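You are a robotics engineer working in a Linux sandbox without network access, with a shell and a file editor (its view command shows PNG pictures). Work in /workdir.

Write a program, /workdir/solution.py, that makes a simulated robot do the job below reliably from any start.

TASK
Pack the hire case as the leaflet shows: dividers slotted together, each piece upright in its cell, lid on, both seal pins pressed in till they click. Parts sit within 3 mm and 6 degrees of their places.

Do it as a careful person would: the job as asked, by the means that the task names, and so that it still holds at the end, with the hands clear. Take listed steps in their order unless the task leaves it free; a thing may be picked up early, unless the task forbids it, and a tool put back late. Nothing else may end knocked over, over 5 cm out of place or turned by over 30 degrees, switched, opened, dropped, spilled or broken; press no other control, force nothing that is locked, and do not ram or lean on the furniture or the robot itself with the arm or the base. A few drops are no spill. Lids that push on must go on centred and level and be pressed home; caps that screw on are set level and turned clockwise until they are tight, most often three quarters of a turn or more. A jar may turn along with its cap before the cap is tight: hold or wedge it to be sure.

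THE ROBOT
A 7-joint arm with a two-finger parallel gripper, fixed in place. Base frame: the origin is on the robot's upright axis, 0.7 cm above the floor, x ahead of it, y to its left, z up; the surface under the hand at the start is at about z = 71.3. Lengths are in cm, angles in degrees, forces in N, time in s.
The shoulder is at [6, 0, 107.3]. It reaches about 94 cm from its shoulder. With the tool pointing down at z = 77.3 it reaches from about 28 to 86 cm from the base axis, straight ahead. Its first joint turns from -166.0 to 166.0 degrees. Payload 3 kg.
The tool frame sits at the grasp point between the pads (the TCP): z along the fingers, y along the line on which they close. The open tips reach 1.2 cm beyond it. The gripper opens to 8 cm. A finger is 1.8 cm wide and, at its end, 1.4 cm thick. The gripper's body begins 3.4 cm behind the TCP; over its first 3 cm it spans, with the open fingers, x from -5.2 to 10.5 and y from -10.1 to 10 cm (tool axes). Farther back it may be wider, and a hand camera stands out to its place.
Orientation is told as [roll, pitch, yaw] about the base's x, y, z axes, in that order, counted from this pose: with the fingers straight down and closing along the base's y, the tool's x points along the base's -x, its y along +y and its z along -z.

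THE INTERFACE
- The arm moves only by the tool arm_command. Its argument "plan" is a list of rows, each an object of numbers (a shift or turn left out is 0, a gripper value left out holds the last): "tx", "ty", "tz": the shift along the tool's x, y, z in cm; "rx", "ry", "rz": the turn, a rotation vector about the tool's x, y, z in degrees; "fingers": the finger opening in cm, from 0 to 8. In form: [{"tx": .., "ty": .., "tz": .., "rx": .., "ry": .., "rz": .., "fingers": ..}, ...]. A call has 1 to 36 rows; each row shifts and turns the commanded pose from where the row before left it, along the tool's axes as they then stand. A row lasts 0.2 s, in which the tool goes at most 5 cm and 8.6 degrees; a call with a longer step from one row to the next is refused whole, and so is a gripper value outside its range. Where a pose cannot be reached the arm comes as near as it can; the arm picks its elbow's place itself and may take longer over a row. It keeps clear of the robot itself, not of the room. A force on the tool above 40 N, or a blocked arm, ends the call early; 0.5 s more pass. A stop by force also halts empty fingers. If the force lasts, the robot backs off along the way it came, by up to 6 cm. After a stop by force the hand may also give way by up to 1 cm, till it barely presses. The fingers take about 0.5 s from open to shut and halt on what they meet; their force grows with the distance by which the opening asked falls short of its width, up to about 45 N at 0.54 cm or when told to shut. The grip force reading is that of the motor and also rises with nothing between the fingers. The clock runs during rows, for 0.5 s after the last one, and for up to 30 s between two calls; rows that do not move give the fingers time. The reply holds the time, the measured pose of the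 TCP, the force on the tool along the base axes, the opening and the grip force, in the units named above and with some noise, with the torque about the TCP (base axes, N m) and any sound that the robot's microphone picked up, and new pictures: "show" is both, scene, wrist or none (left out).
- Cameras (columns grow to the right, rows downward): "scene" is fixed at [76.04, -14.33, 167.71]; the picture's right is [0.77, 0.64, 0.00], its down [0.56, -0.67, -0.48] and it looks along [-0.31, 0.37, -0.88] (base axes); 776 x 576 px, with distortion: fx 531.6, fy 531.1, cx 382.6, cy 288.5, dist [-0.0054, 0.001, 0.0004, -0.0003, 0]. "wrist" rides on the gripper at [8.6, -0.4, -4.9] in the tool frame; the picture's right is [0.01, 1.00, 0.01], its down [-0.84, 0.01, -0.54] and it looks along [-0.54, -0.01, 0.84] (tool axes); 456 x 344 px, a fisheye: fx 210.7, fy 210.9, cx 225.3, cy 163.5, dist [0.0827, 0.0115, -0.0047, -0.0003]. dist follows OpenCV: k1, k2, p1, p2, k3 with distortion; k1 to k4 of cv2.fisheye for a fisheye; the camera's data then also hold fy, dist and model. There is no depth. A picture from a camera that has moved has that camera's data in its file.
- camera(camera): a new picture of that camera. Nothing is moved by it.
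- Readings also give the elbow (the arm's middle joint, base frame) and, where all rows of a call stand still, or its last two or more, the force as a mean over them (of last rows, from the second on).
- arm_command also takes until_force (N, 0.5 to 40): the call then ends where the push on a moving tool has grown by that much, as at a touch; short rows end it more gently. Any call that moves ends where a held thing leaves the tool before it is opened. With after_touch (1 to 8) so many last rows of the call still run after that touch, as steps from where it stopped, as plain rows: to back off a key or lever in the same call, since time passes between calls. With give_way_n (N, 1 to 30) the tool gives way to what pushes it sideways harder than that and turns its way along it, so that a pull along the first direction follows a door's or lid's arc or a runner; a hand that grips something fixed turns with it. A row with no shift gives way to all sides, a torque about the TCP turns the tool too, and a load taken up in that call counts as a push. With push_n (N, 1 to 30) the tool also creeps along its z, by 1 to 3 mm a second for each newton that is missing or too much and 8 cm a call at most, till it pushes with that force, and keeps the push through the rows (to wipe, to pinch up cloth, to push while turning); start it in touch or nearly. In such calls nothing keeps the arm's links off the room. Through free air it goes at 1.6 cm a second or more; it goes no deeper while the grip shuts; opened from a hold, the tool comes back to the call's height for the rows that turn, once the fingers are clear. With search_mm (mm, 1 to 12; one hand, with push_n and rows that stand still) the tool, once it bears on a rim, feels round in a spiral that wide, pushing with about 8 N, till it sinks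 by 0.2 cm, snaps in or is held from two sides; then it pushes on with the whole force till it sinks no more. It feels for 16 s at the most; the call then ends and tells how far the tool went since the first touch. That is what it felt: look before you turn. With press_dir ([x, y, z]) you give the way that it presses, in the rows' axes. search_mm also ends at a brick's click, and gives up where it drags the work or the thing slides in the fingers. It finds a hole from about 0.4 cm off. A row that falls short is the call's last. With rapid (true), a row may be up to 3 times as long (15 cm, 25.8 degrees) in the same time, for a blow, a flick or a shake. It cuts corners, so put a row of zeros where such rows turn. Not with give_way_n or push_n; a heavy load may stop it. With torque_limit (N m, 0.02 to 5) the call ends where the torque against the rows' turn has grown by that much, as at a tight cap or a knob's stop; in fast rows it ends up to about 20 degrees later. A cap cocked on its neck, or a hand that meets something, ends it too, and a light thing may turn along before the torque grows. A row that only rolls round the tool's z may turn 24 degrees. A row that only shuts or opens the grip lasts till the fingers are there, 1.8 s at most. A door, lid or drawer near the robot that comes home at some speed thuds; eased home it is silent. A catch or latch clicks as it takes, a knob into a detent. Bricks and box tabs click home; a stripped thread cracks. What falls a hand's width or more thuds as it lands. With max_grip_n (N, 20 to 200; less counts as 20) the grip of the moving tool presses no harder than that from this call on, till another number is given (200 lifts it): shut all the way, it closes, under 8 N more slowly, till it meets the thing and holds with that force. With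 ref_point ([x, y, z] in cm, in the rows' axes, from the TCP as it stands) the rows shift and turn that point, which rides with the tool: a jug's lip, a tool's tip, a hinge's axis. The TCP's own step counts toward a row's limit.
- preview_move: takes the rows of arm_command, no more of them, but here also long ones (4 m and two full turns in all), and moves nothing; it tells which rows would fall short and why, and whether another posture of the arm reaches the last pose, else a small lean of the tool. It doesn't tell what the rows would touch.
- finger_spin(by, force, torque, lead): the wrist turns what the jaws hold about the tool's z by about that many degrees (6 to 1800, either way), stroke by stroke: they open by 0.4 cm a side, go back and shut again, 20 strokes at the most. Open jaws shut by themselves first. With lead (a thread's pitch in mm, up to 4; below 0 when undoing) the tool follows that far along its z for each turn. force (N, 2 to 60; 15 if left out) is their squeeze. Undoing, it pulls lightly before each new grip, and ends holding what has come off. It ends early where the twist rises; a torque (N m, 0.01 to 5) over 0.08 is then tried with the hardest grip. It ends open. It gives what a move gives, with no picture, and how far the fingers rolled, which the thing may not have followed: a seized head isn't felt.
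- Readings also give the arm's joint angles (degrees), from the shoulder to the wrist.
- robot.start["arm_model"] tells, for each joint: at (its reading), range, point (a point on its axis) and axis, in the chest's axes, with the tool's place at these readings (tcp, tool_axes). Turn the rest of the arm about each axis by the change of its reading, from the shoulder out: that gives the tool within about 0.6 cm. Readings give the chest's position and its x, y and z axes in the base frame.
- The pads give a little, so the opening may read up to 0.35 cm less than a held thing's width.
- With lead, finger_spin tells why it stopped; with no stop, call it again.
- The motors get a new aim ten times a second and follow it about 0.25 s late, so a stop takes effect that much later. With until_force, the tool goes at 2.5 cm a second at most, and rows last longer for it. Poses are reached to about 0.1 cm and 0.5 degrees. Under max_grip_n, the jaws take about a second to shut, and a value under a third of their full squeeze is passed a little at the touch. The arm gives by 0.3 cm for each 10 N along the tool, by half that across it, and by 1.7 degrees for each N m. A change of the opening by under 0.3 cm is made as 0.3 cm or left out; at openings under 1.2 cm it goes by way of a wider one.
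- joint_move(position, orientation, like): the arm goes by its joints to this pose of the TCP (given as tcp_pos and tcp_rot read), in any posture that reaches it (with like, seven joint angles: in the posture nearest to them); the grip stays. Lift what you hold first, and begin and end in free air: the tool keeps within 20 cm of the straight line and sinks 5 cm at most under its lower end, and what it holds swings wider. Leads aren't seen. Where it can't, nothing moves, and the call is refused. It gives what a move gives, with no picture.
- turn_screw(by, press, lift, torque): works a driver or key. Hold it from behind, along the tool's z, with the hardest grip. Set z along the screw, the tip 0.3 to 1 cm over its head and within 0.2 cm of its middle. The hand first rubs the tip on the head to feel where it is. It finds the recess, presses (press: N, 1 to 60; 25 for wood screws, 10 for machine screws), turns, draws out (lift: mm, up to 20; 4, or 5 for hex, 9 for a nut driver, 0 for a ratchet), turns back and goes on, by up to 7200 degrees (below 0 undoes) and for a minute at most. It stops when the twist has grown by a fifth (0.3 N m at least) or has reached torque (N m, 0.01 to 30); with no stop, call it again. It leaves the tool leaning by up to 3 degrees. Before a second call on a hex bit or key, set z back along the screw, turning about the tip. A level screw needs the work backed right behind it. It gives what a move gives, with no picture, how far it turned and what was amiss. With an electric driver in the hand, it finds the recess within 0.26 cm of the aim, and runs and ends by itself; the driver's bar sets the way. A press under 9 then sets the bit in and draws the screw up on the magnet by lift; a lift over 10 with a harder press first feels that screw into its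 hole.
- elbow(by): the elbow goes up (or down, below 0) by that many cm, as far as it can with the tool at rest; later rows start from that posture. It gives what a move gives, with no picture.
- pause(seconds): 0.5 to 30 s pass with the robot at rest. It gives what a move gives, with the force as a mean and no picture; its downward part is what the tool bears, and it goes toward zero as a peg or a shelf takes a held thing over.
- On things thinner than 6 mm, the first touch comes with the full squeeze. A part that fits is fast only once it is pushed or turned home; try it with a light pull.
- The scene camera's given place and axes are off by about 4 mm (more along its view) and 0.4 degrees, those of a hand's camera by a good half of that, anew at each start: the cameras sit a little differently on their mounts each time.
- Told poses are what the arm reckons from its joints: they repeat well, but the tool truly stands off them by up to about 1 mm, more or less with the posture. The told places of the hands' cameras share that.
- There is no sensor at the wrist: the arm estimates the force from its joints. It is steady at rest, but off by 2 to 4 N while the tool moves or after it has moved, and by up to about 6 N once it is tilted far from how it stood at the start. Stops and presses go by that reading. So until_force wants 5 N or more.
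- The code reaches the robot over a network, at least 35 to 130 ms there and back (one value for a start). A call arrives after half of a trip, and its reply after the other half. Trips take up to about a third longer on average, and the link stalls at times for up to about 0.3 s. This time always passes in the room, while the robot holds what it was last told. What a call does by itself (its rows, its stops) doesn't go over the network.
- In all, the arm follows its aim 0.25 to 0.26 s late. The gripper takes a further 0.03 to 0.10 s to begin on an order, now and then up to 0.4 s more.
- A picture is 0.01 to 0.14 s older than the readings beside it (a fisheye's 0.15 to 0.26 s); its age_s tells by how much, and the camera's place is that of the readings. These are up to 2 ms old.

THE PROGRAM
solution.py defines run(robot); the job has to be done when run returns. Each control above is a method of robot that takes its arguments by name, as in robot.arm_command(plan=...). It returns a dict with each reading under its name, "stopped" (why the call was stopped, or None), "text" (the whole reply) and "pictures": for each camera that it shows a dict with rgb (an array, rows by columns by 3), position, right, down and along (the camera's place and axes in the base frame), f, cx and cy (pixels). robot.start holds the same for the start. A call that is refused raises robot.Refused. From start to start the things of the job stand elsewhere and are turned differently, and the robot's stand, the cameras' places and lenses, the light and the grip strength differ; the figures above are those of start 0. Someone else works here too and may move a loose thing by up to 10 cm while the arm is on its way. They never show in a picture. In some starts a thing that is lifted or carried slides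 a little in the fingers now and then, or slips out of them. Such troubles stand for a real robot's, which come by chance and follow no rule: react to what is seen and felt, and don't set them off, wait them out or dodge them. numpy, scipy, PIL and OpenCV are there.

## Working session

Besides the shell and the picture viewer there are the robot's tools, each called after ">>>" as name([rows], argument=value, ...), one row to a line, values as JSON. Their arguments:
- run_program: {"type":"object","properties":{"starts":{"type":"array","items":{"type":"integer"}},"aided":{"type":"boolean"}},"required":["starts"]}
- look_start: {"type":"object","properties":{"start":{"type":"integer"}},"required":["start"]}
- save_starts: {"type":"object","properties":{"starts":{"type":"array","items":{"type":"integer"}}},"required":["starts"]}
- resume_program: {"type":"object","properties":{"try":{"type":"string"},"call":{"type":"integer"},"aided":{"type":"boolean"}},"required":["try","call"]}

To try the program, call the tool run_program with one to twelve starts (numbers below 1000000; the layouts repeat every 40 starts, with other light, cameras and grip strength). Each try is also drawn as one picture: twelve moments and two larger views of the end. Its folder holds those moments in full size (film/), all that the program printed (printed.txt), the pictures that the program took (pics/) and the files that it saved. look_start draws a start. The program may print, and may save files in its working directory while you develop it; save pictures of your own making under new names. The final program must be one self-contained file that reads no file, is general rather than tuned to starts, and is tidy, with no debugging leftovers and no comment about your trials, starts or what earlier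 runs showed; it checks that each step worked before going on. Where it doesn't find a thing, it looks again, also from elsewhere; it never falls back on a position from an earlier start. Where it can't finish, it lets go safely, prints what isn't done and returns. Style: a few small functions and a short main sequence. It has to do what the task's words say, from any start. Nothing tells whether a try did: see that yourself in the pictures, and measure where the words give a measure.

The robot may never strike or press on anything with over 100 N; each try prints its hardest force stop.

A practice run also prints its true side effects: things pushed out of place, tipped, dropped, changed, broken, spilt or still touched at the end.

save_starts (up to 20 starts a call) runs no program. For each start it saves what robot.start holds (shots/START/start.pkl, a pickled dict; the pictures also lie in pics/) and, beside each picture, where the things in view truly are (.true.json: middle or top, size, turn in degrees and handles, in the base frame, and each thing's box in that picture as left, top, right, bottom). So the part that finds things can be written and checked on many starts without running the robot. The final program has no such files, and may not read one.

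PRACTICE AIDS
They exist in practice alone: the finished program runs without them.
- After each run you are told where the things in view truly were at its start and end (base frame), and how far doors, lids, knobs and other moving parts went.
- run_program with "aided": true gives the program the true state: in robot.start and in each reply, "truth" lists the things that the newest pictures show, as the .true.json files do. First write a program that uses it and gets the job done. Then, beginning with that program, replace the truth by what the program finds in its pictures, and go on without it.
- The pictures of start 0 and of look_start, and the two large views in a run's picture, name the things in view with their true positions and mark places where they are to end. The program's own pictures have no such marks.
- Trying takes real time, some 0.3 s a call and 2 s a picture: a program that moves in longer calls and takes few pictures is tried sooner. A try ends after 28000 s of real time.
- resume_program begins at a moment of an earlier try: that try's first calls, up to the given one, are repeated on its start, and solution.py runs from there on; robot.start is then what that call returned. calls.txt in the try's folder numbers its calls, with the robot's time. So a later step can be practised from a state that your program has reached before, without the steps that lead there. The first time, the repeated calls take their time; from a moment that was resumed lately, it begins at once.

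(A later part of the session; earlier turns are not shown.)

>>> run_program(starts=[246,234,216,236,233,218,227,224,212,223,221,210])

```text
start 246: the program ran to its end; ended at 1634 s after 613 calls; force stops 1, the hardest at 40 N; side effects: none; picture: runs/075_start246/film.png
truly, at the start (base frame, cm): long divider middle [7.5, 49.3, 74.0], turned 138.0 degrees; long divider middle [9.3, 51.3, 74.0], turned 138.0 degrees; short divider middle [0.7, 43.0, 74.0], turned 137.0 degrees; short divider middle [3.9, 45.3, 74.0], turned 138.0 degrees; short divider middle [5.7, 47.3, 74.0], turned 138.0 degrees; shot glass middle [41.4, 4.0, 74.8], turned -110.0 degrees; shot glass middle [55.4, 5.9, 75.1], turned -141.0 degrees; shot glass middle [70.3, 21.8, 75.1], turned 105.0 degrees; shot glass middle [58.5, 30.4, 75.1], turned 174.0 degrees; votive glass middle [59.6, -3.6, 74.7], turned 58.0 degrees; votive glass middle [29.3, 19.8, 75.0], turned 11.0 degrees; votive glass middle [68.7, 10.3, 75.0], turned -4.0 degrees; votive glass middle [36.9, 13.7, 75.0], turned 72.0 degrees; sauce pot middle [70.1, 28.9, 74.6], turned -170.0 degrees; sauce pot middle [48.2, -1.7, 74.7], turned 64.0 degrees; sauce pot middle [54.9, 21.9, 74.9], turned -122.0 degrees
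truly, at the end (base frame, cm): long divider middle [41.1, 39.7, 74.4], turned 138.0 degrees; long divider middle [37.0, 35.1, 74.4], turned 138.0 degrees; short divider middle [39.0, 37.4, 74.4], turned 48.0 degrees; short divider middle [34.4, 41.5, 74.4], turned 48.0 degrees; short divider middle [43.6, 33.2, 74.4], turned 48.0 degrees; shot glass middle [37.3, 30.6, 75.5], turned -64.0 degrees; shot glass middle [32.6, 34.8, 75.5], turned -93.0 degrees; shot glass middle [45.5, 39.9, 75.5], turned 138.0 degrees; shot glass middle [40.8, 44.1, 75.5], turned -167.0 degrees; votive glass middle [41.3, 35.2, 75.4], turned -179.0 degrees; votive glass middle [45.9, 31.2, 75.4], turned 14.0 degrees; votive glass middle [36.7, 39.4, 75.4], turned 59.0 degrees; votive glass middle [32.1, 43.5, 75.4], turned 90.0 degrees; sauce pot middle [50.1, 35.8, 75.3], turned -153.0 degrees; sauce pot middle [42.0, 26.5, 75.3], turned 113.0 degrees; sauce pot middle [28.0, 38.9, 75.3], turned -105.0 degrees
The case is packed and sealed.

start 234: the program ran to its end; ended at 1059 s after 305 calls; force stops 0; side effects: none; picture: runs/075_start234/film.png
truly, at the start (base frame, cm): long divider middle [20.8, 56.4, 74.8], turned 141.0 degrees; long divider middle [22.4, 58.4, 74.8], turned 141.0 degrees; short divider middle [15.4, 48.9, 74.8], turned 141.0 degrees; short divider middle [17.5, 50.9, 74.8], turned 142.0 degrees; short divider middle [20.0, 52.5, 74.8], turned 141.0 degrees; shot glass middle [63.2, 25.0, 75.8], turned -69.0 degrees; shot glass middle [51.5, 26.1, 75.8], turned -159.0 degrees; shot glass middle [68.0, 30.5, 75.8], turned -160.0 degrees; shot glass middle [78.5, 42.9, 75.6], turned 73.0 degrees; votive glass middle [74.8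, 6.7, 75.4], turned 26.0 degrees; votive glass middle [63.1, 11.4, 75.7], turned 179.0 degrees; votive glass middle [44.0, 27.9, 75.7], turned -2.0 degrees; votive glass middle [56.0, 17.9, 75.7], turned -136.0 degrees; sauce pot middle [81.2, 18.8, 75.7], turned 34.0 degrees; sauce pot middle [73.3, 19.8, 75.7], turned 37.0 degrees; sauce pot middle [87.4, 23.3, 75.4], turned 137.0 degrees
truly, at the end (base frame, cm): long divider middle [53.8, 48.6, 75.2], turned 141.0 degrees; long divider middle [32.1, 76.9, 76.7], turned -28.0 degrees; short divider middle [15.4, 48.9, 74.8], turned 141.0 degrees; short divider middle [17.5, 50.9, 74.8], turned 142.0 degrees; short divider middle [20.0, 52.5, 74.8], turned 141.0 degrees; shot glass middle [63.2, 25.0, 75.8], turned -69.0 degrees; shot glass middle [51.5, 26.1, 75.8], turned -159.0 degrees; shot glass middle [68.0, 30.5, 75.8], turned -160.0 degrees; shot glass middle [78.5, 43.0, 75.6], turned 73.0 degrees; votive glass middle [74.9, 6.7, 75.4], turned 26.0 degrees; votive glass middle [63.1, 11.4, 75.7], turned 179.0 degrees; votive glass middle [44.0, 27.8, 75.7], turned -2.0 degrees; votive glass middle [56.0, 17.9, 75.7], turned -136.0 degrees; sauce pot middle [81.2, 18.8, 75.7], turned 34.0 degrees; sauce pot middle [73.3, 19.8, 75.7], turned 37.0 degrees; sauce pot middle [87.4, 23.3, 75.4], turned 137.0 degrees
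Stopped because the hand has no room. Not done: dividers, pieces, lid, seal pins.

start 216: the program ran to its end; ended at 1489 s after 621 calls; force stops 0; side effects: none; picture: runs/075_start216/film.png
truly, at the start (base frame, cm): long divider middle [23.2, 48.5, 74.9], turned 131.0 degrees; long divider middle [25.3, 49.3, 74.9], turned 134.0 degrees; short divider middle [17.4, 41.9, 74.9], turned -48.0 degrees; short divider middle [19.4, 45.2, 74.9], turned 131.0 degrees; short divider middle [21.3, 46.8, 74.9], turned 131.0 degrees; shot glass middle [76.7, 1.9, 75.6], turned -175.0 degrees; shot glass middle [34.5, 18.4, 75.6], turned -178.0 degrees; shot glass middle [50.5, -0.4, 75.6], turned -40.0 degrees; shot glass middle [74.0, 18.3, 75.9], turned -83.0 degrees; votive glass middle [66.8, -2.2, 75.8], turned 14.0 degrees; votive glass middle [52.8, 10.6, 75.8], turned 3.0 degrees; votive glass middle [65.0, 3.1, 75.8], turned 33.0 degrees; votive glass middle [65.4, 20.0, 75.8], turned -173.0 degrees; sauce pot middle [83.8, 5.6, 75.2], turned -111.0 degrees; sauce pot middle [58.3, -9.2, 75.2], turned -66.0 degrees; sauce pot middle [86.9, 13.1, 75.5], turned -48.0 degrees
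truly, at the end (base frame, cm): long divider middle [49.0, 31.2, 75.2], turned 131.0 degrees; long divider middle [53.4, 35.0, 75.2], turned 131.0 degrees; short divider middle [51.2, 33.1, 75.2], turned -139.0 degrees; short divider middle [47.4, 37.4, 75.2], turned 41.0 degrees; short divider middle [55.0, 28.7, 75.2], turned 41.0 degrees; shot glass middle [44.7, 31.5, 76.3], turned -104.0 degrees; shot glass middle [48.6, 27.1, 76.3], turned -163.0 degrees; shot glass middle [57.4, 34.8, 76.3], turned 2.0 degrees; shot glass middle [53.6, 39.1, 76.3], turned -57.0 degrees; votive glass middle [53.0, 30.8, 76.2], turned 55.0 degrees; votive glass middle [45.4, 39.7, 76.2], turned 61.0 degrees; votive glass middle [49.2, 35.3, 76.2], turned 45.0 degrees; votive glass middle [56.9, 26.4, 76.2], turned 168.0 degrees; sauce pot middle [40.9, 35.9, 76.1], turned -100.0 degrees; sauce pot middle [61.3, 30.3, 76.1], turned -10.0 degrees; sauce pot middle [52.4, 22.6, 76.1], turned 79.0 degrees
The case is packed and sealed.

start 236: the program ran to its end; ended at 1341 s after 520 calls; force stops 0; side effects: none; picture: runs/075_start236/film.png
truly, at the start (base frame, cm): long divider middle [25.5, 57.3, 74.5], turned 135.0 degrees; long divider middle [27.3, 59.1, 74.5], turned 136.0 degrees; short divider middle [17.8, 53.0, 74.5], turned 139.0 degrees; short divider middle [23.1, 51.4, 74.5], turned 133.0 degrees; short divider middle [23.6, 55.5, 74.5], turned 136.0 degrees; shot glass middle [56.8, 23.5, 75.6], turned -83.0 degrees; shot glass middle [82.1, 11.6, 75.0], turned -21.0 degrees; shot glass middle [72.1, 2.4, 75.0], turned 47.0 degrees; shot glass middle [78.1, 27.9, 75.6], turned -40.0 degrees; votive glass middle [74.4, 15.3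, 75.5], turned -136.0 degrees; votive glass middle [75.7, 35.5, 75.5], turned -100.0 degrees; votive glass middle [46.7, 24.0, 75.5], turned 2.0 degrees; votive glass middle [88.0, 17.5, 74.9], turned -128.0 degrees; sauce pot middle [70.4, 10.2, 75.4], turned -140.0 degrees; sauce pot middle [70.3, 29.4, 75.4], turned 113.0 degrees; sauce pot middle [70.9, 22.3, 75.4], turned -103.0 degrees
truly, at the end (base frame, cm): long divider middle [57.3, 46.6, 74.9], turned 136.0 degrees; long divider middle [53.2, 42.3, 74.9], turned 136.0 degrees; short divider middle [51.0, 48.6, 74.9], turned 46.0 degrees; short divider middle [59.5, 40.3, 74.9], turned 46.0 degrees; short divider middle [55.3, 44.5, 74.9], turned 45.0 degrees; shot glass middle [61.6, 46.6, 75.9], turned -68.0 degrees; shot glass middle [48.8, 42.3, 75.9], turned 10.0 degrees; shot glass middle [57.3, 50.9, 75.9], turned 93.0 degrees; shot glass middle [53.1, 38.2, 75.9], turned 6.0 degrees; votive glass middle [57.4, 42.3, 75.8], turned -106.0 degrees; votive glass middle [53.1, 46.6, 75.8], turned -85.0 degrees; votive glass middle [48.8, 50.7, 75.8], turned 24.0 degrees; votive glass middle [61.7, 38.3, 75.8], turned -67.0 degrees; sauce pot middle [57.4, 34.0, 75.7], turned -112.0 degrees; sauce pot middle [65.8, 42.5, 75.7], turned 129.0 degrees; sauce pot middle [53.0, 55.0, 75.7], turned -72.0 degrees
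The case is packed and sealed.

start 233: the program ran to its end; ended at 1167 s after 471 calls; force stops 0; side effects: none; picture: runs/075_start233/film.png
truly, at the start (base frame, cm): long divider middle [9.6, 55.5, 75.2], turned 137.0 degrees; long divider middle [12.0, 58.2, 75.2], turned 138.0 degrees; short divider middle [3.9, 49.3, 75.2], turned 136.0 degrees; short divider middle [6.2, 51.9, 75.2], turned 137.0 degrees; short divider middle [7.9, 53.7, 75.2], turned 137.0 degrees; shot glass middle [45.8, 6.0, 76.0], turned -101.0 degrees; shot glass middle [46.8, 13.9, 76.3], turned -140.0 degrees; shot glass middle [47.6, 25.1, 76.3], turned 36.0 degrees; shot glass middle [69.6, 32.6, 76.1], turned 36.0 degrees; votive glass middle [35.1, 25.4, 76.2], turned -7.0 degrees; votive glass middle [55.0, 28.1, 76.2], turned -11.0 degrees; votive glass middle [41.0, 17.7, 76.2], turned -15.0 degrees; votive glass middle [64.9, 38.4, 75.6], turned 137.0 degrees; sauce pot middle [58.7, 3.5, 75.5], turned 12.0 degrees; sauce pot middle [63.0, 12.1, 75.9], turned 78.0 degrees; sauce pot middle [70.7, 15.8, 75.5], turned -9.0 degrees
truly, at the end (base frame, cm): long divider middle [36.7, 41.5, 75.6], turned 136.0 degrees; long divider middle [40.6, 45.7, 75.6], turned 136.0 degrees; short divider middle [38.6, 43.6, 75.6], turned 46.0 degrees; short divider middle [34.5, 47.6, 75.6], turned 46.0 degrees; short divider middle [42.8, 39.6, 75.6], turned 47.0 degrees; shot glass middle [36.7, 37.4, 76.6], turned -67.0 degrees; shot glass middle [32.5, 41.5, 76.6], turned -110.0 degrees; shot glass middle [40.5, 49.7, 76.6], turned 52.0 degrees; shot glass middle [44.6, 45.7, 76.6], turned 52.0 degrees; votive glass middle [36.6, 45.6, 76.5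], turned -6.0 degrees; votive glass middle [32.3, 49.5, 76.5], turned 5.0 degrees; votive glass middle [44.9, 37.7, 76.5], turned -29.0 degrees; votive glass middle [40.7, 41.6, 76.5], turned 138.0 degrees; sauce pot middle [48.9, 41.8, 76.4], turned 58.0 degrees; sauce pot middle [41.0, 33.4, 76.4], turned 125.0 degrees; sauce pot middle [28.4, 45.4, 76.4], turned 38.0 degrees
The case is packed and sealed.

start 218: the program ran to its end; ended at 1486 s after 583 calls; force stops 0; side effects: none; picture: runs/075_start218/film.png
truly, at the start (base frame, cm): long divider middle [42.3, 25.4, 74.1], turned 91.0 degrees; long divider middle [44.8, 25.5, 74.1], turned 91.0 degrees; short divider middle [34.6, 25.2, 74.1], turned -89.0 degrees; short divider middle [37.2, 25.3, 74.1], turned -95.0 degrees; short divider middle [39.6, 24.4, 74.1], turned 84.0 degrees; shot glass middle [41.9, -35.7, 75.2], turned 18.0 degrees; shot glass middle [57.1, -33.2, 75.2], turned 144.0 degrees; shot glass middle [69.7, -42.6, 74.9], turned 164.0 degrees; shot glass middle [39.9, -8.7, 75.2], turned 125.0 degrees; votive glass middle [57.5, -24.9, 75.1], turned 108.0 degrees; votive glass middle [32.8, -9.3, 74.9], turned 177.0 degrees; votive glass middle [35.1, -46.6, 74.5], turned -160.0 degrees; votive glass middle [69.4, -35.3, 74.8], turned 32.0 degrees; sauce pot middle [33.4, -24.9, 74.8], turned 46.0 degrees; sauce pot middle [45.5, -24.6, 75.0], turned 47.0 degrees; sauce pot middle [37.9, 8.5, 75.0], turned 84.0 degrees
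truly, at the end (base frame, cm): long divider middle [57.4, -4.0, 74.5], turned 92.0 degrees; long divider middle [51.5, -4.2, 74.5], turned 92.0 degrees; short divider middle [54.5, -4.1, 74.5], turned -178.0 degrees; short divider middle [54.3, 1.8, 74.5], turned -178.0 degrees; short divider middle [54.7, -9.9, 74.5], turned 2.0 degrees; shot glass middle [60.2, -1.0, 75.5], turned 65.0 degrees; shot glass middle [48.7, -7.2, 75.5], turned -155.0 degrees; shot glass middle [48.5, -1.3, 75.5], turned -165.0 degrees; shot glass middle [60.4, -6.8, 75.5], turned 142.0 degrees; votive glass middle [54.4, -1.0, 75.5], turned 125.0 degrees; votive glass middle [54.7, -12.9, 75.5], turned -136.0 degrees; votive glass middle [54.2, 4.8, 75.5], turned -99.0 degrees; votive glass middle [54.6, -7.0, 75.5], turned 33.0 degrees; sauce pot middle [48.8, -13.1, 75.4], turned 90.0 degrees; sauce pot middle [60.6, -12.6, 75.4], turned 78.0 degrees; sauce pot middle [60.0, 5.0, 75.4], turned 71.0 degrees
The case is packed and sealed.

start 227: the program ran to its end; ended at 1386 s after 562 calls; force stops 0; side effects: none; picture: runs/075_start227/film.png
truly, at the start (base frame, cm): long divider middle [16.1, 44.4, 75.0], turned 140.0 degrees; long divider middle [17.0, 45.9, 75.0], turned 140.0 degrees; short divider middle [10.5, 38.1, 75.0], turned 140.0 degrees; short divider middle [12.1, 40.0, 75.0], turned 140.0 degrees; short divider middle [13.7, 42.0, 75.0], turned -39.0 degrees; shot glass middle [59.1, 18.5, 76.0], turned -25.0 degrees; shot glass middle [64.3, -6.7, 75.8], turned 62.0 degrees; shot glass middle [71.2, -1.8, 75.4], turned 40.0 degrees; shot glass middle [51.8, 47.2, 75.4], turned 15.0 degrees; votive glass middle [56.4, 10.2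, 75.9], turned -46.0 degrees; votive glass middle [37.9, 15.7, 75.9], turned -99.0 degrees; votive glass middle [75.8, 10.9, 75.9], turned -110.0 degrees; votive glass middle [47.9, 10.2, 75.9], turned 115.0 degrees; sauce pot middle [75.9, 26.9, 75.6], turned -24.0 degrees; sauce pot middle [71.2, 14.1, 75.8], turned 165.0 degrees; sauce pot middle [80.4, 19.3, 75.8], turned -43.0 degrees
truly, at the end (base frame, cm): long divider middle [44.0, 31.5, 75.3], turned 141.0 degrees; long divider middle [47.7, 36.0, 75.3], turned 141.0 degrees; short divider middle [45.8, 33.8, 75.3], turned 51.0 degrees; short divider middle [41.3, 37.5, 75.3], turned 51.0 degrees; short divider middle [50.3, 30.1, 75.3], turned -129.0 degrees; shot glass middle [51.7, 36.4, 76.4], turned 11.0 degrees; shot glass middle [39.7, 31.1, 76.4], turned 117.0 degrees; shot glass middle [44.3, 27.2, 76.4], turned 132.0 degrees; shot glass middle [47.3, 40.2, 76.4], turned 21.0 degrees; votive glass middle [43.6, 35.6, 76.3], turned -10.0 degrees; votive glass middle [48.1, 31.9, 76.3], turned -78.0 degrees; votive glass middle [52.6, 28.1, 76.3], turned -18.0 degrees; votive glass middle [39.0, 39.4, 76.3], turned 151.0 degrees; sauce pot middle [48.9, 23.5, 76.2], turned 12.0 degrees; sauce pot middle [56.4, 32.8, 76.2], turned -159.0 degrees; sauce pot middle [42.7, 44.0, 76.2], turned -8.0 degrees
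The case is packed and sealed.

start 224: the program ran to its end; ended at 1644 s after 631 calls; force stops 0; side effects: none; picture: runs/075_start224/film.png
truly, at the start (base frame, cm): long divider middle [39.1, 39.5, 74.4], turned 98.0 degrees; long divider middle [40.7, 40.7, 74.4], turned 97.0 degrees; short divider middle [29.9, 37.4, 74.4], turned 90.0 degrees; short divider middle [32.7, 39.7, 74.4], turned -83.0 degrees; short divider middle [35.4, 40.0, 74.4], turned 97.0 degrees; shot glass middle [37.4, -10.6, 75.5], turned 29.0 degrees; shot glass middle [41.1, -1.6, 75.5], turned -42.0 degrees; shot glass middle [65.8, 14.2, 75.5], turned -51.0 degrees; shot glass middle [66.6, -28.6, 75.5], turned 175.0 degrees; votive glass middle [37.7, -22.1, 75.4], turned -69.0 degrees; votive glass middle [68.9, -12.6, 75.4], turned 42.0 degrees; votive glass middle [34.9, -2.9, 75.4], turned 76.0 degrees; votive glass middle [57.8, -20.2, 75.4], turned 50.0 degrees; sauce pot middle [47.9, -13.1, 75.3], turned -58.0 degrees; sauce pot middle [55.9, -32.0, 75.0], turned 32.0 degrees; sauce pot middle [42.2, -29.4, 75.3], turned 62.0 degrees
truly, at the end (base frame, cm): long divider middle [56.8, 11.0, 74.8], turned 97.0 degrees; long divider middle [50.7, 10.3, 74.8], turned 97.0 degrees; short divider middle [53.7, 10.7, 74.8], turned 7.0 degrees; short divider middle [54.5, 4.6, 74.8], turned -173.0 degrees; short divider middle [53.0, 16.8, 74.8], turned 7.0 degrees; shot glass middle [60.2, 8.4, 75.9], turned 51.0 degrees; shot glass middle [59.5, 14.5, 75.9], turned -35.0 degrees; shot glass middle [48.0, 6.8, 75.9], turned -15.0 degrees; shot glass middle [47.3, 13.1, 75.9], turned -150.0 degrees; votive glass middle [54.0, 7.6,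 75.8], turned -77.0 degrees; votive glass middle [52.5, 19.8, 75.8], turned 64.0 degrees; votive glass middle [54.9, 1.4, 75.8], turned 158.0 degrees; votive glass middle [53.3, 13.7, 75.8], turned 73.0 degrees; sauce pot middle [58.7, 20.6, 75.7], turned -36.0 degrees; sauce pot middle [48.8, 0.6, 75.7], turned 162.0 degrees; sauce pot middle [46.4, 19.0, 75.7], turned 114.0 degrees
The case is packed and sealed.

start 212: the program ran to its end; ended at 1424 s after 575 calls; force stops 0; side effects: none; picture: runs/075_start212/film.png
truly, at the start (base frame, cm): long divider middle [30.5, 53.8, 73.7], turned 132.0 degrees; long divider middle [32.5, 54.8, 73.7], turned 129.0 degrees; short divider middle [23.9, 49.9, 73.7], turned -52.0 degrees; short divider middle [26.6, 50.3, 73.7], turned 132.0 degrees; short divider middle [29.0, 50.9, 73.7], turned 129.0 degrees; shot glass middle [88.0, 28.9, 74.6], turned -138.0 degrees; shot glass middle [77.0, 5.5, 74.8], turned 114.0 degrees; shot glass middle [89.7, 20.3, 74.8], turned -114.0 degrees; shot glass middle [81.8, 15.6, 74.8], turned 160.0 degrees; votive glass middle [85.7, 9.0, 74.7], turned -144.0 degrees; votive glass middle [43.5, 27.1, 74.7], turned 25.0 degrees; votive glass middle [70.5, 12.1, 74.7], turned -149.0 degrees; votive glass middle [72.8, 22.8, 74.7], turned 110.0 degrees; sauce pot middle [53.4, 15.4, 74.6], turned -5.0 degrees; sauce pot middle [65.8, 7.1, 74.6], turned -76.0 degrees; sauce pot middle [62.5, 13.1, 74.6], turned 150.0 degrees
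truly, at the end (base frame, cm): long divider middle [62.4, 40.8, 74.1], turned 132.0 degrees; long divider middle [57.9, 36.8, 74.1], turned 132.0 degrees; short divider middle [60.1, 38.8, 74.1], turned -138.0 degrees; short divider middle [56.0, 43.3, 74.1], turned 42.0 degrees; short divider middle [64.2, 34.3, 74.1], turned 42.0 degrees; shot glass middle [57.6, 32.5, 75.2], turned -65.0 degrees; shot glass middle [66.8, 40.6, 75.2], turned 155.0 degrees; shot glass middle [53.6, 37.0, 75.2], turned -70.0 degrees; shot glass middle [62.6, 45.0, 75.2], turned -173.0 degrees; votive glass middle [66.3, 32.0, 75.1], turned -131.0 degrees; votive glass middle [58.0, 41.1, 75.1], turned 38.0 degrees; votive glass middle [62.2, 36.6, 75.1], turned -121.0 degrees; votive glass middle [54.0, 45.5, 75.1], turned 138.0 degrees; sauce pot middle [70.8, 36.0, 75.0], turned 20.0 degrees; sauce pot middle [61.7, 27.9, 75.0], turned -33.0 degrees; sauce pot middle [49.5, 41.4, 75.0], turned 162.0 degrees
The case is packed and sealed.

start 223: the program ran to its end; ended at 1261 s after 529 calls; force stops 0; side effects: none; picture: runs/075_start223/film.png
truly, at the start (base frame, cm): long divider middle [29.3, 46.6, 75.1], turned 133.0 degrees; long divider middle [32.5, 48.6, 75.1], turned 134.0 degrees; short divider middle [24.1, 40.8, 75.1], turned 126.0 degrees; short divider middle [25.5, 43.1, 75.1], turned 133.0 degrees; short divider middle [27.4, 44.8, 75.1], turned 133.0 degrees; shot glass middle [40.6, 17.6, 75.8], turned 133.0 degrees; shot glass middle [70.6, -13.4, 75.6], turned -138.0 degrees; shot glass middle [79.6, 2.7, 76.1], turned 143.0 degrees; shot glass middle [63.7, 0.8, 76.1], turned -2.0 degrees; votive glass middle [64.5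, 12.4, 76.0], turned -73.0 degrees; votive glass middle [77.5, -7.1, 75.5], turned 21.0 degrees; votive glass middle [92.4, 15.6, 75.8], turned -164.0 degrees; votive glass middle [51.7, 16.1, 76.0], turned 82.0 degrees; sauce pot middle [82.3, 22.8, 75.9], turned 159.0 degrees; sauce pot middle [76.8, 9.7, 75.9], turned -49.0 degrees; sauce pot middle [52.8, 9.5, 75.9], turned 23.0 degrees
truly, at the end (base frame, cm): long divider middle [55.8, 30.3, 75.4], turned 133.0 degrees; long divider middle [60.1, 34.3, 75.4], turned 133.0 degrees; short divider middle [57.9, 32.3, 75.5], turned 43.0 degrees; short divider middle [54.0, 36.6, 75.5], turned 43.0 degrees; short divider middle [62.0, 28.0, 75.5], turned 43.0 degrees; shot glass middle [55.6, 26.2, 76.5], turned 146.0 degrees; shot glass middle [64.2, 34.0, 76.5], turned -80.0 degrees; shot glass middle [51.6, 30.5, 76.5], turned 170.0 degrees; shot glass middle [60.3, 38.3, 76.5], turned 41.0 degrees; votive glass middle [51.9, 38.8, 76.4], turned -45.0 degrees; votive glass middle [59.9, 30.2, 76.4], turned 64.0 degrees; votive glass middle [64.0, 25.9, 76.4], turned -1.0 degrees; votive glass middle [56.0, 34.5, 76.4], turned 110.0 degrees; sauce pot middle [56.2, 42.7, 76.3], turned -173.0 degrees; sauce pot middle [59.5, 21.8, 76.3], turned -23.0 degrees; sauce pot middle [68.2, 30.0, 76.3], turned 52.0 degrees
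The case is packed and sealed.

start 221: the program ran to its end; ended at 1413 s after 562 calls; force stops 0; side effects: none; picture: runs/075_start221/film.png
truly, at the start (base frame, cm): long divider middle [32.5, 52.1, 75.0], turned 130.0 degrees; long divider middle [34.5, 53.8, 75.0], turned 130.0 degrees; short divider middle [28.3, 46.2, 75.0], turned 130.0 degrees; short divider middle [28.5, 48.8, 75.0], turned 130.0 degrees; short divider middle [30.5, 50.4, 75.0], turned 130.0 degrees; shot glass middle [79.9, 32.9, 76.1], turned -46.0 degrees; shot glass middle [69.7, -4.4, 76.1], turned -164.0 degrees; shot glass middle [58.6, 10.1, 76.1], turned -124.0 degrees; shot glass middle [69.1, 15.9, 76.1], turned 109.0 degrees; votive glass middle [89.0, 22.2, 76.0], turned -17.0 degrees; votive glass middle [51.4, 21.8, 76.0], turned -32.0 degrees; votive glass middle [79.9, 18.2, 76.0], turned -109.0 degrees; votive glass middle [49.8, 17.3, 76.0], turned -142.0 degrees; sauce pot middle [82.3, 24.0, 75.9], turned -125.0 degrees; sauce pot middle [76.2, 3.9, 75.9], turned -149.0 degrees; sauce pot middle [87.9, 9.3, 75.9], turned 44.0 degrees
truly, at the end (base frame, cm): long divider middle [63.4, 38.1, 75.4], turned 130.0 degrees; long divider middle [58.8, 34.3, 75.4], turned 130.0 degrees; short divider middle [65.1, 31.6, 75.4], turned 40.0 degrees; short divider middle [57.3, 40.8, 75.4], turned 40.0 degrees; short divider middle [61.2, 36.2, 75.4], turned 40.0 degrees; shot glass middle [54.7, 34.6, 76.5], turned -5.0 degrees; shot glass middle [58.6, 29.9, 76.5], turned -74.0 degrees; shot glass middle [67.8, 37.8, 76.5], turned -98.0 degrees; shot glass middle [63.9, 42.5, 76.5], turned 135.0 degrees; votive glass middle [66.9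, 29.2, 76.4], turned -55.0 degrees; votive glass middle [59.3, 38.5, 76.4], turned -23.0 degrees; votive glass middle [55.3, 43.0, 76.4], turned -83.0 degrees; votive glass middle [63.2, 34.0, 76.4], turned -117.0 degrees; sauce pot middle [50.8, 39.2, 76.3], turned -100.0 degrees; sauce pot middle [71.6, 33.1, 76.3], turned -108.0 degrees; sauce pot middle [62.4, 25.4, 76.3], turned 84.0 degrees
The case is packed and sealed.

start 210: the program ran to its end; ended at 1326 s after 535 calls; force stops 0; side effects: none; picture: runs/075_start210/film.png
truly, at the start (base frame, cm): long divider middle [20.4, 48.9, 74.0], turned 138.0 degrees; long divider middle [21.3, 50.5, 74.0], turned 138.0 degrees; short divider middle [14.2, 42.5, 74.0], turned 138.0 degrees; short divider middle [16.0, 44.5, 74.0], turned 138.0 degrees; short divider middle [17.7, 46.5, 74.0], turned 138.0 degrees; shot glass middle [66.5, 10.1, 75.1], turned 67.0 degrees; shot glass middle [62.6, 16.4, 75.1], turned 167.0 degrees; shot glass middle [83.8, 19.6, 75.1], turned -19.0 degrees; shot glass middle [60.3, 48.4, 74.8], turned -98.0 degrees; votive glass middle [52.8, 7.8, 75.0], turned -138.0 degrees; votive glass middle [65.8, 1.4, 75.0], turned 179.0 degrees; votive glass middle [73.2, 8.2, 75.0], turned -58.0 degrees; votive glass middle [68.3, 22.4, 75.0], turned 57.0 degrees; sauce pot middle [69.5, -2.5, 74.9], turned 162.0 degrees; sauce pot middle [81.8, 6.9, 74.7], turned -53.0 degrees; sauce pot middle [76.0, 33.3, 74.7], turned -26.0 degrees
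truly, at the end (base frame, cm): long divider middle [49.1, 34.3, 74.4], turned 138.0 degrees; long divider middle [53.2, 38.9, 74.4], turned 138.0 degrees; short divider middle [51.1, 36.6, 74.4], turned 48.0 degrees; short divider middle [46.5, 40.7, 74.4], turned 48.0 degrees; short divider middle [55.8, 32.4, 74.4], turned 48.0 degrees; shot glass middle [44.7, 34.0, 75.5], turned 99.0 degrees; shot glass middle [57.6, 39.0, 75.5], turned -175.0 degrees; shot glass middle [49.2, 29.7, 75.5], turned 15.0 degrees; shot glass middle [52.9, 43.3, 75.5], turned -96.0 degrees; votive glass middle [48.8, 38.6, 75.4], turned -109.0 degrees; votive glass middle [58.0, 30.3, 75.4], turned 166.0 degrees; votive glass middle [53.4, 34.5, 75.4], turned 5.0 degrees; votive glass middle [44.2, 42.9, 75.4], turned 90.0 degrees; sauce pot middle [48.4, 47.3, 75.3], turned -151.0 degrees; sauce pot middle [53.8, 25.6, 75.3], turned 56.0 degrees; sauce pot middle [40.0, 38.2, 75.3], turned 5.0 degrees
The case is packed and sealed.
```

View /workdir/runs/075_start234/film.png

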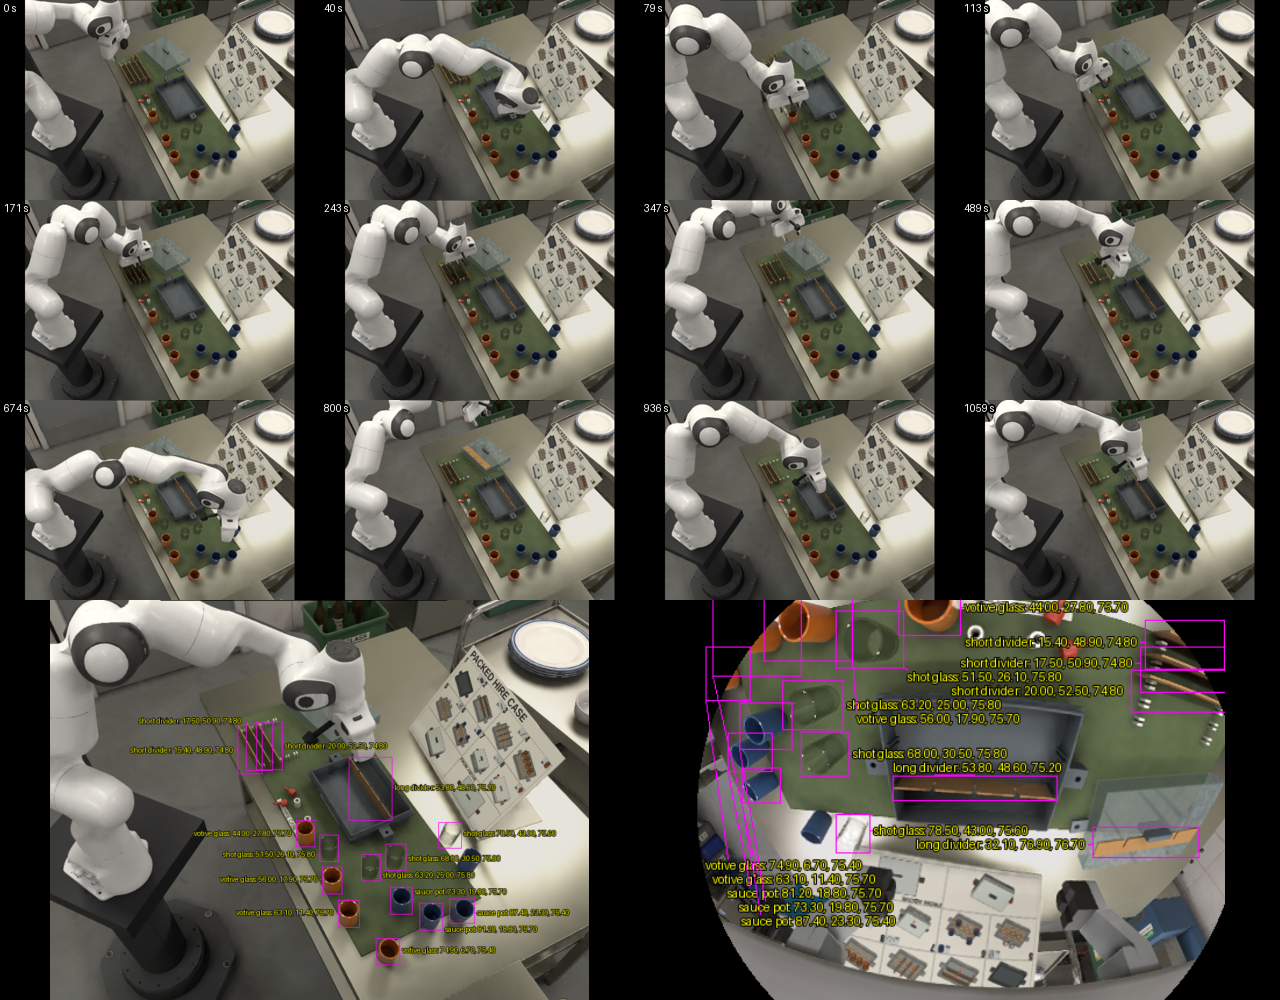

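```bash
cd /workdir; sed -n 1,5p runs/075_start234/calls.txt | cut -c1-200; wc -l runs/075_start234/calls.txt; sed -n 55,130p runs/075_start234/calls.txt | cut -c1-150
```

```text
1 0.1 s camera
2 3.3 s arm_command
3 6.1 s arm_command
4 9.2 s arm_command
5 13.7 s arm_command
305 runs/075_start234/calls.txt
55 187.9 s arm_command
56 192.1 s arm_command
57 193.7 s arm_command
58 195.3 s arm_command
59 200.2 s arm_command
60 202.3 s arm_command
61 207.8 s arm_command
62 212.5 s arm_command
63 217.0 s arm_command
64 219.9 s arm_command
65 226.3 s arm_command
66 228.1 s arm_command
67 230.0 s arm_command
68 232.1 s preview_move
69 236.9 s arm_command
70 238.8 s arm_command
71 241.1 s arm_command
72 243.3 s arm_command
73 245.3 s arm_command
74 248.2 s arm_command
75 248.3 s preview_move
76 250.4 s arm_command
77 252.1 s arm_command
78 253.9 s arm_command
79 255.6 s arm_command
80 256.4 s arm_command
81 261.3 s arm_command
82 263.5 s arm_command
83 266.8 s arm_command
84 269.5 s arm_command
85 272.2 s arm_command
86 274.9 s arm_command
87 277.3 s arm_command
88 280.2 s arm_command
89 282.9 s arm_command
90 290.3 s arm_command
91 293.1 s arm_command
92 298.7 s arm_command
93 305.2 s arm_command
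94 310.9 s arm_command
95 316.9 s arm_command
96 322.6 s arm_command
97 327.9 s arm_command
98 333.6 s arm_command
99 337.5 s arm_command
100 342.2 s arm_command
101 346.7 s arm_command
102 349.6 s arm_command
103 356.0 s arm_command
104 357.8 s arm_command
105 359.6 s arm_command
106 362.6 s arm_command
107 366.2 s arm_command
108 368.5 s arm_command
109 371.7 s arm_command
110 374.4 s arm_command
111 377.1 s arm_command
112 379.7 s arm_command
113 382.2 s arm_command
114 385.1 s arm_command
115 387.7 s arm_command
116 395.4 s arm_command
117 398.1 s arm_command
118 403.8 s arm_command
119 410.2 s arm_command
120 415.9 s arm_command
121 421.5 s arm_command
122 427.2 s arm_command
123 431.2 s arm_command
124 435.9 s arm_command
125 440.5 s arm_command
126 443.1 s arm_command
127 449.6 s arm_command
128 451.4 s arm_command
129 453.3 s arm_command
130 456.2 s arm_command
```

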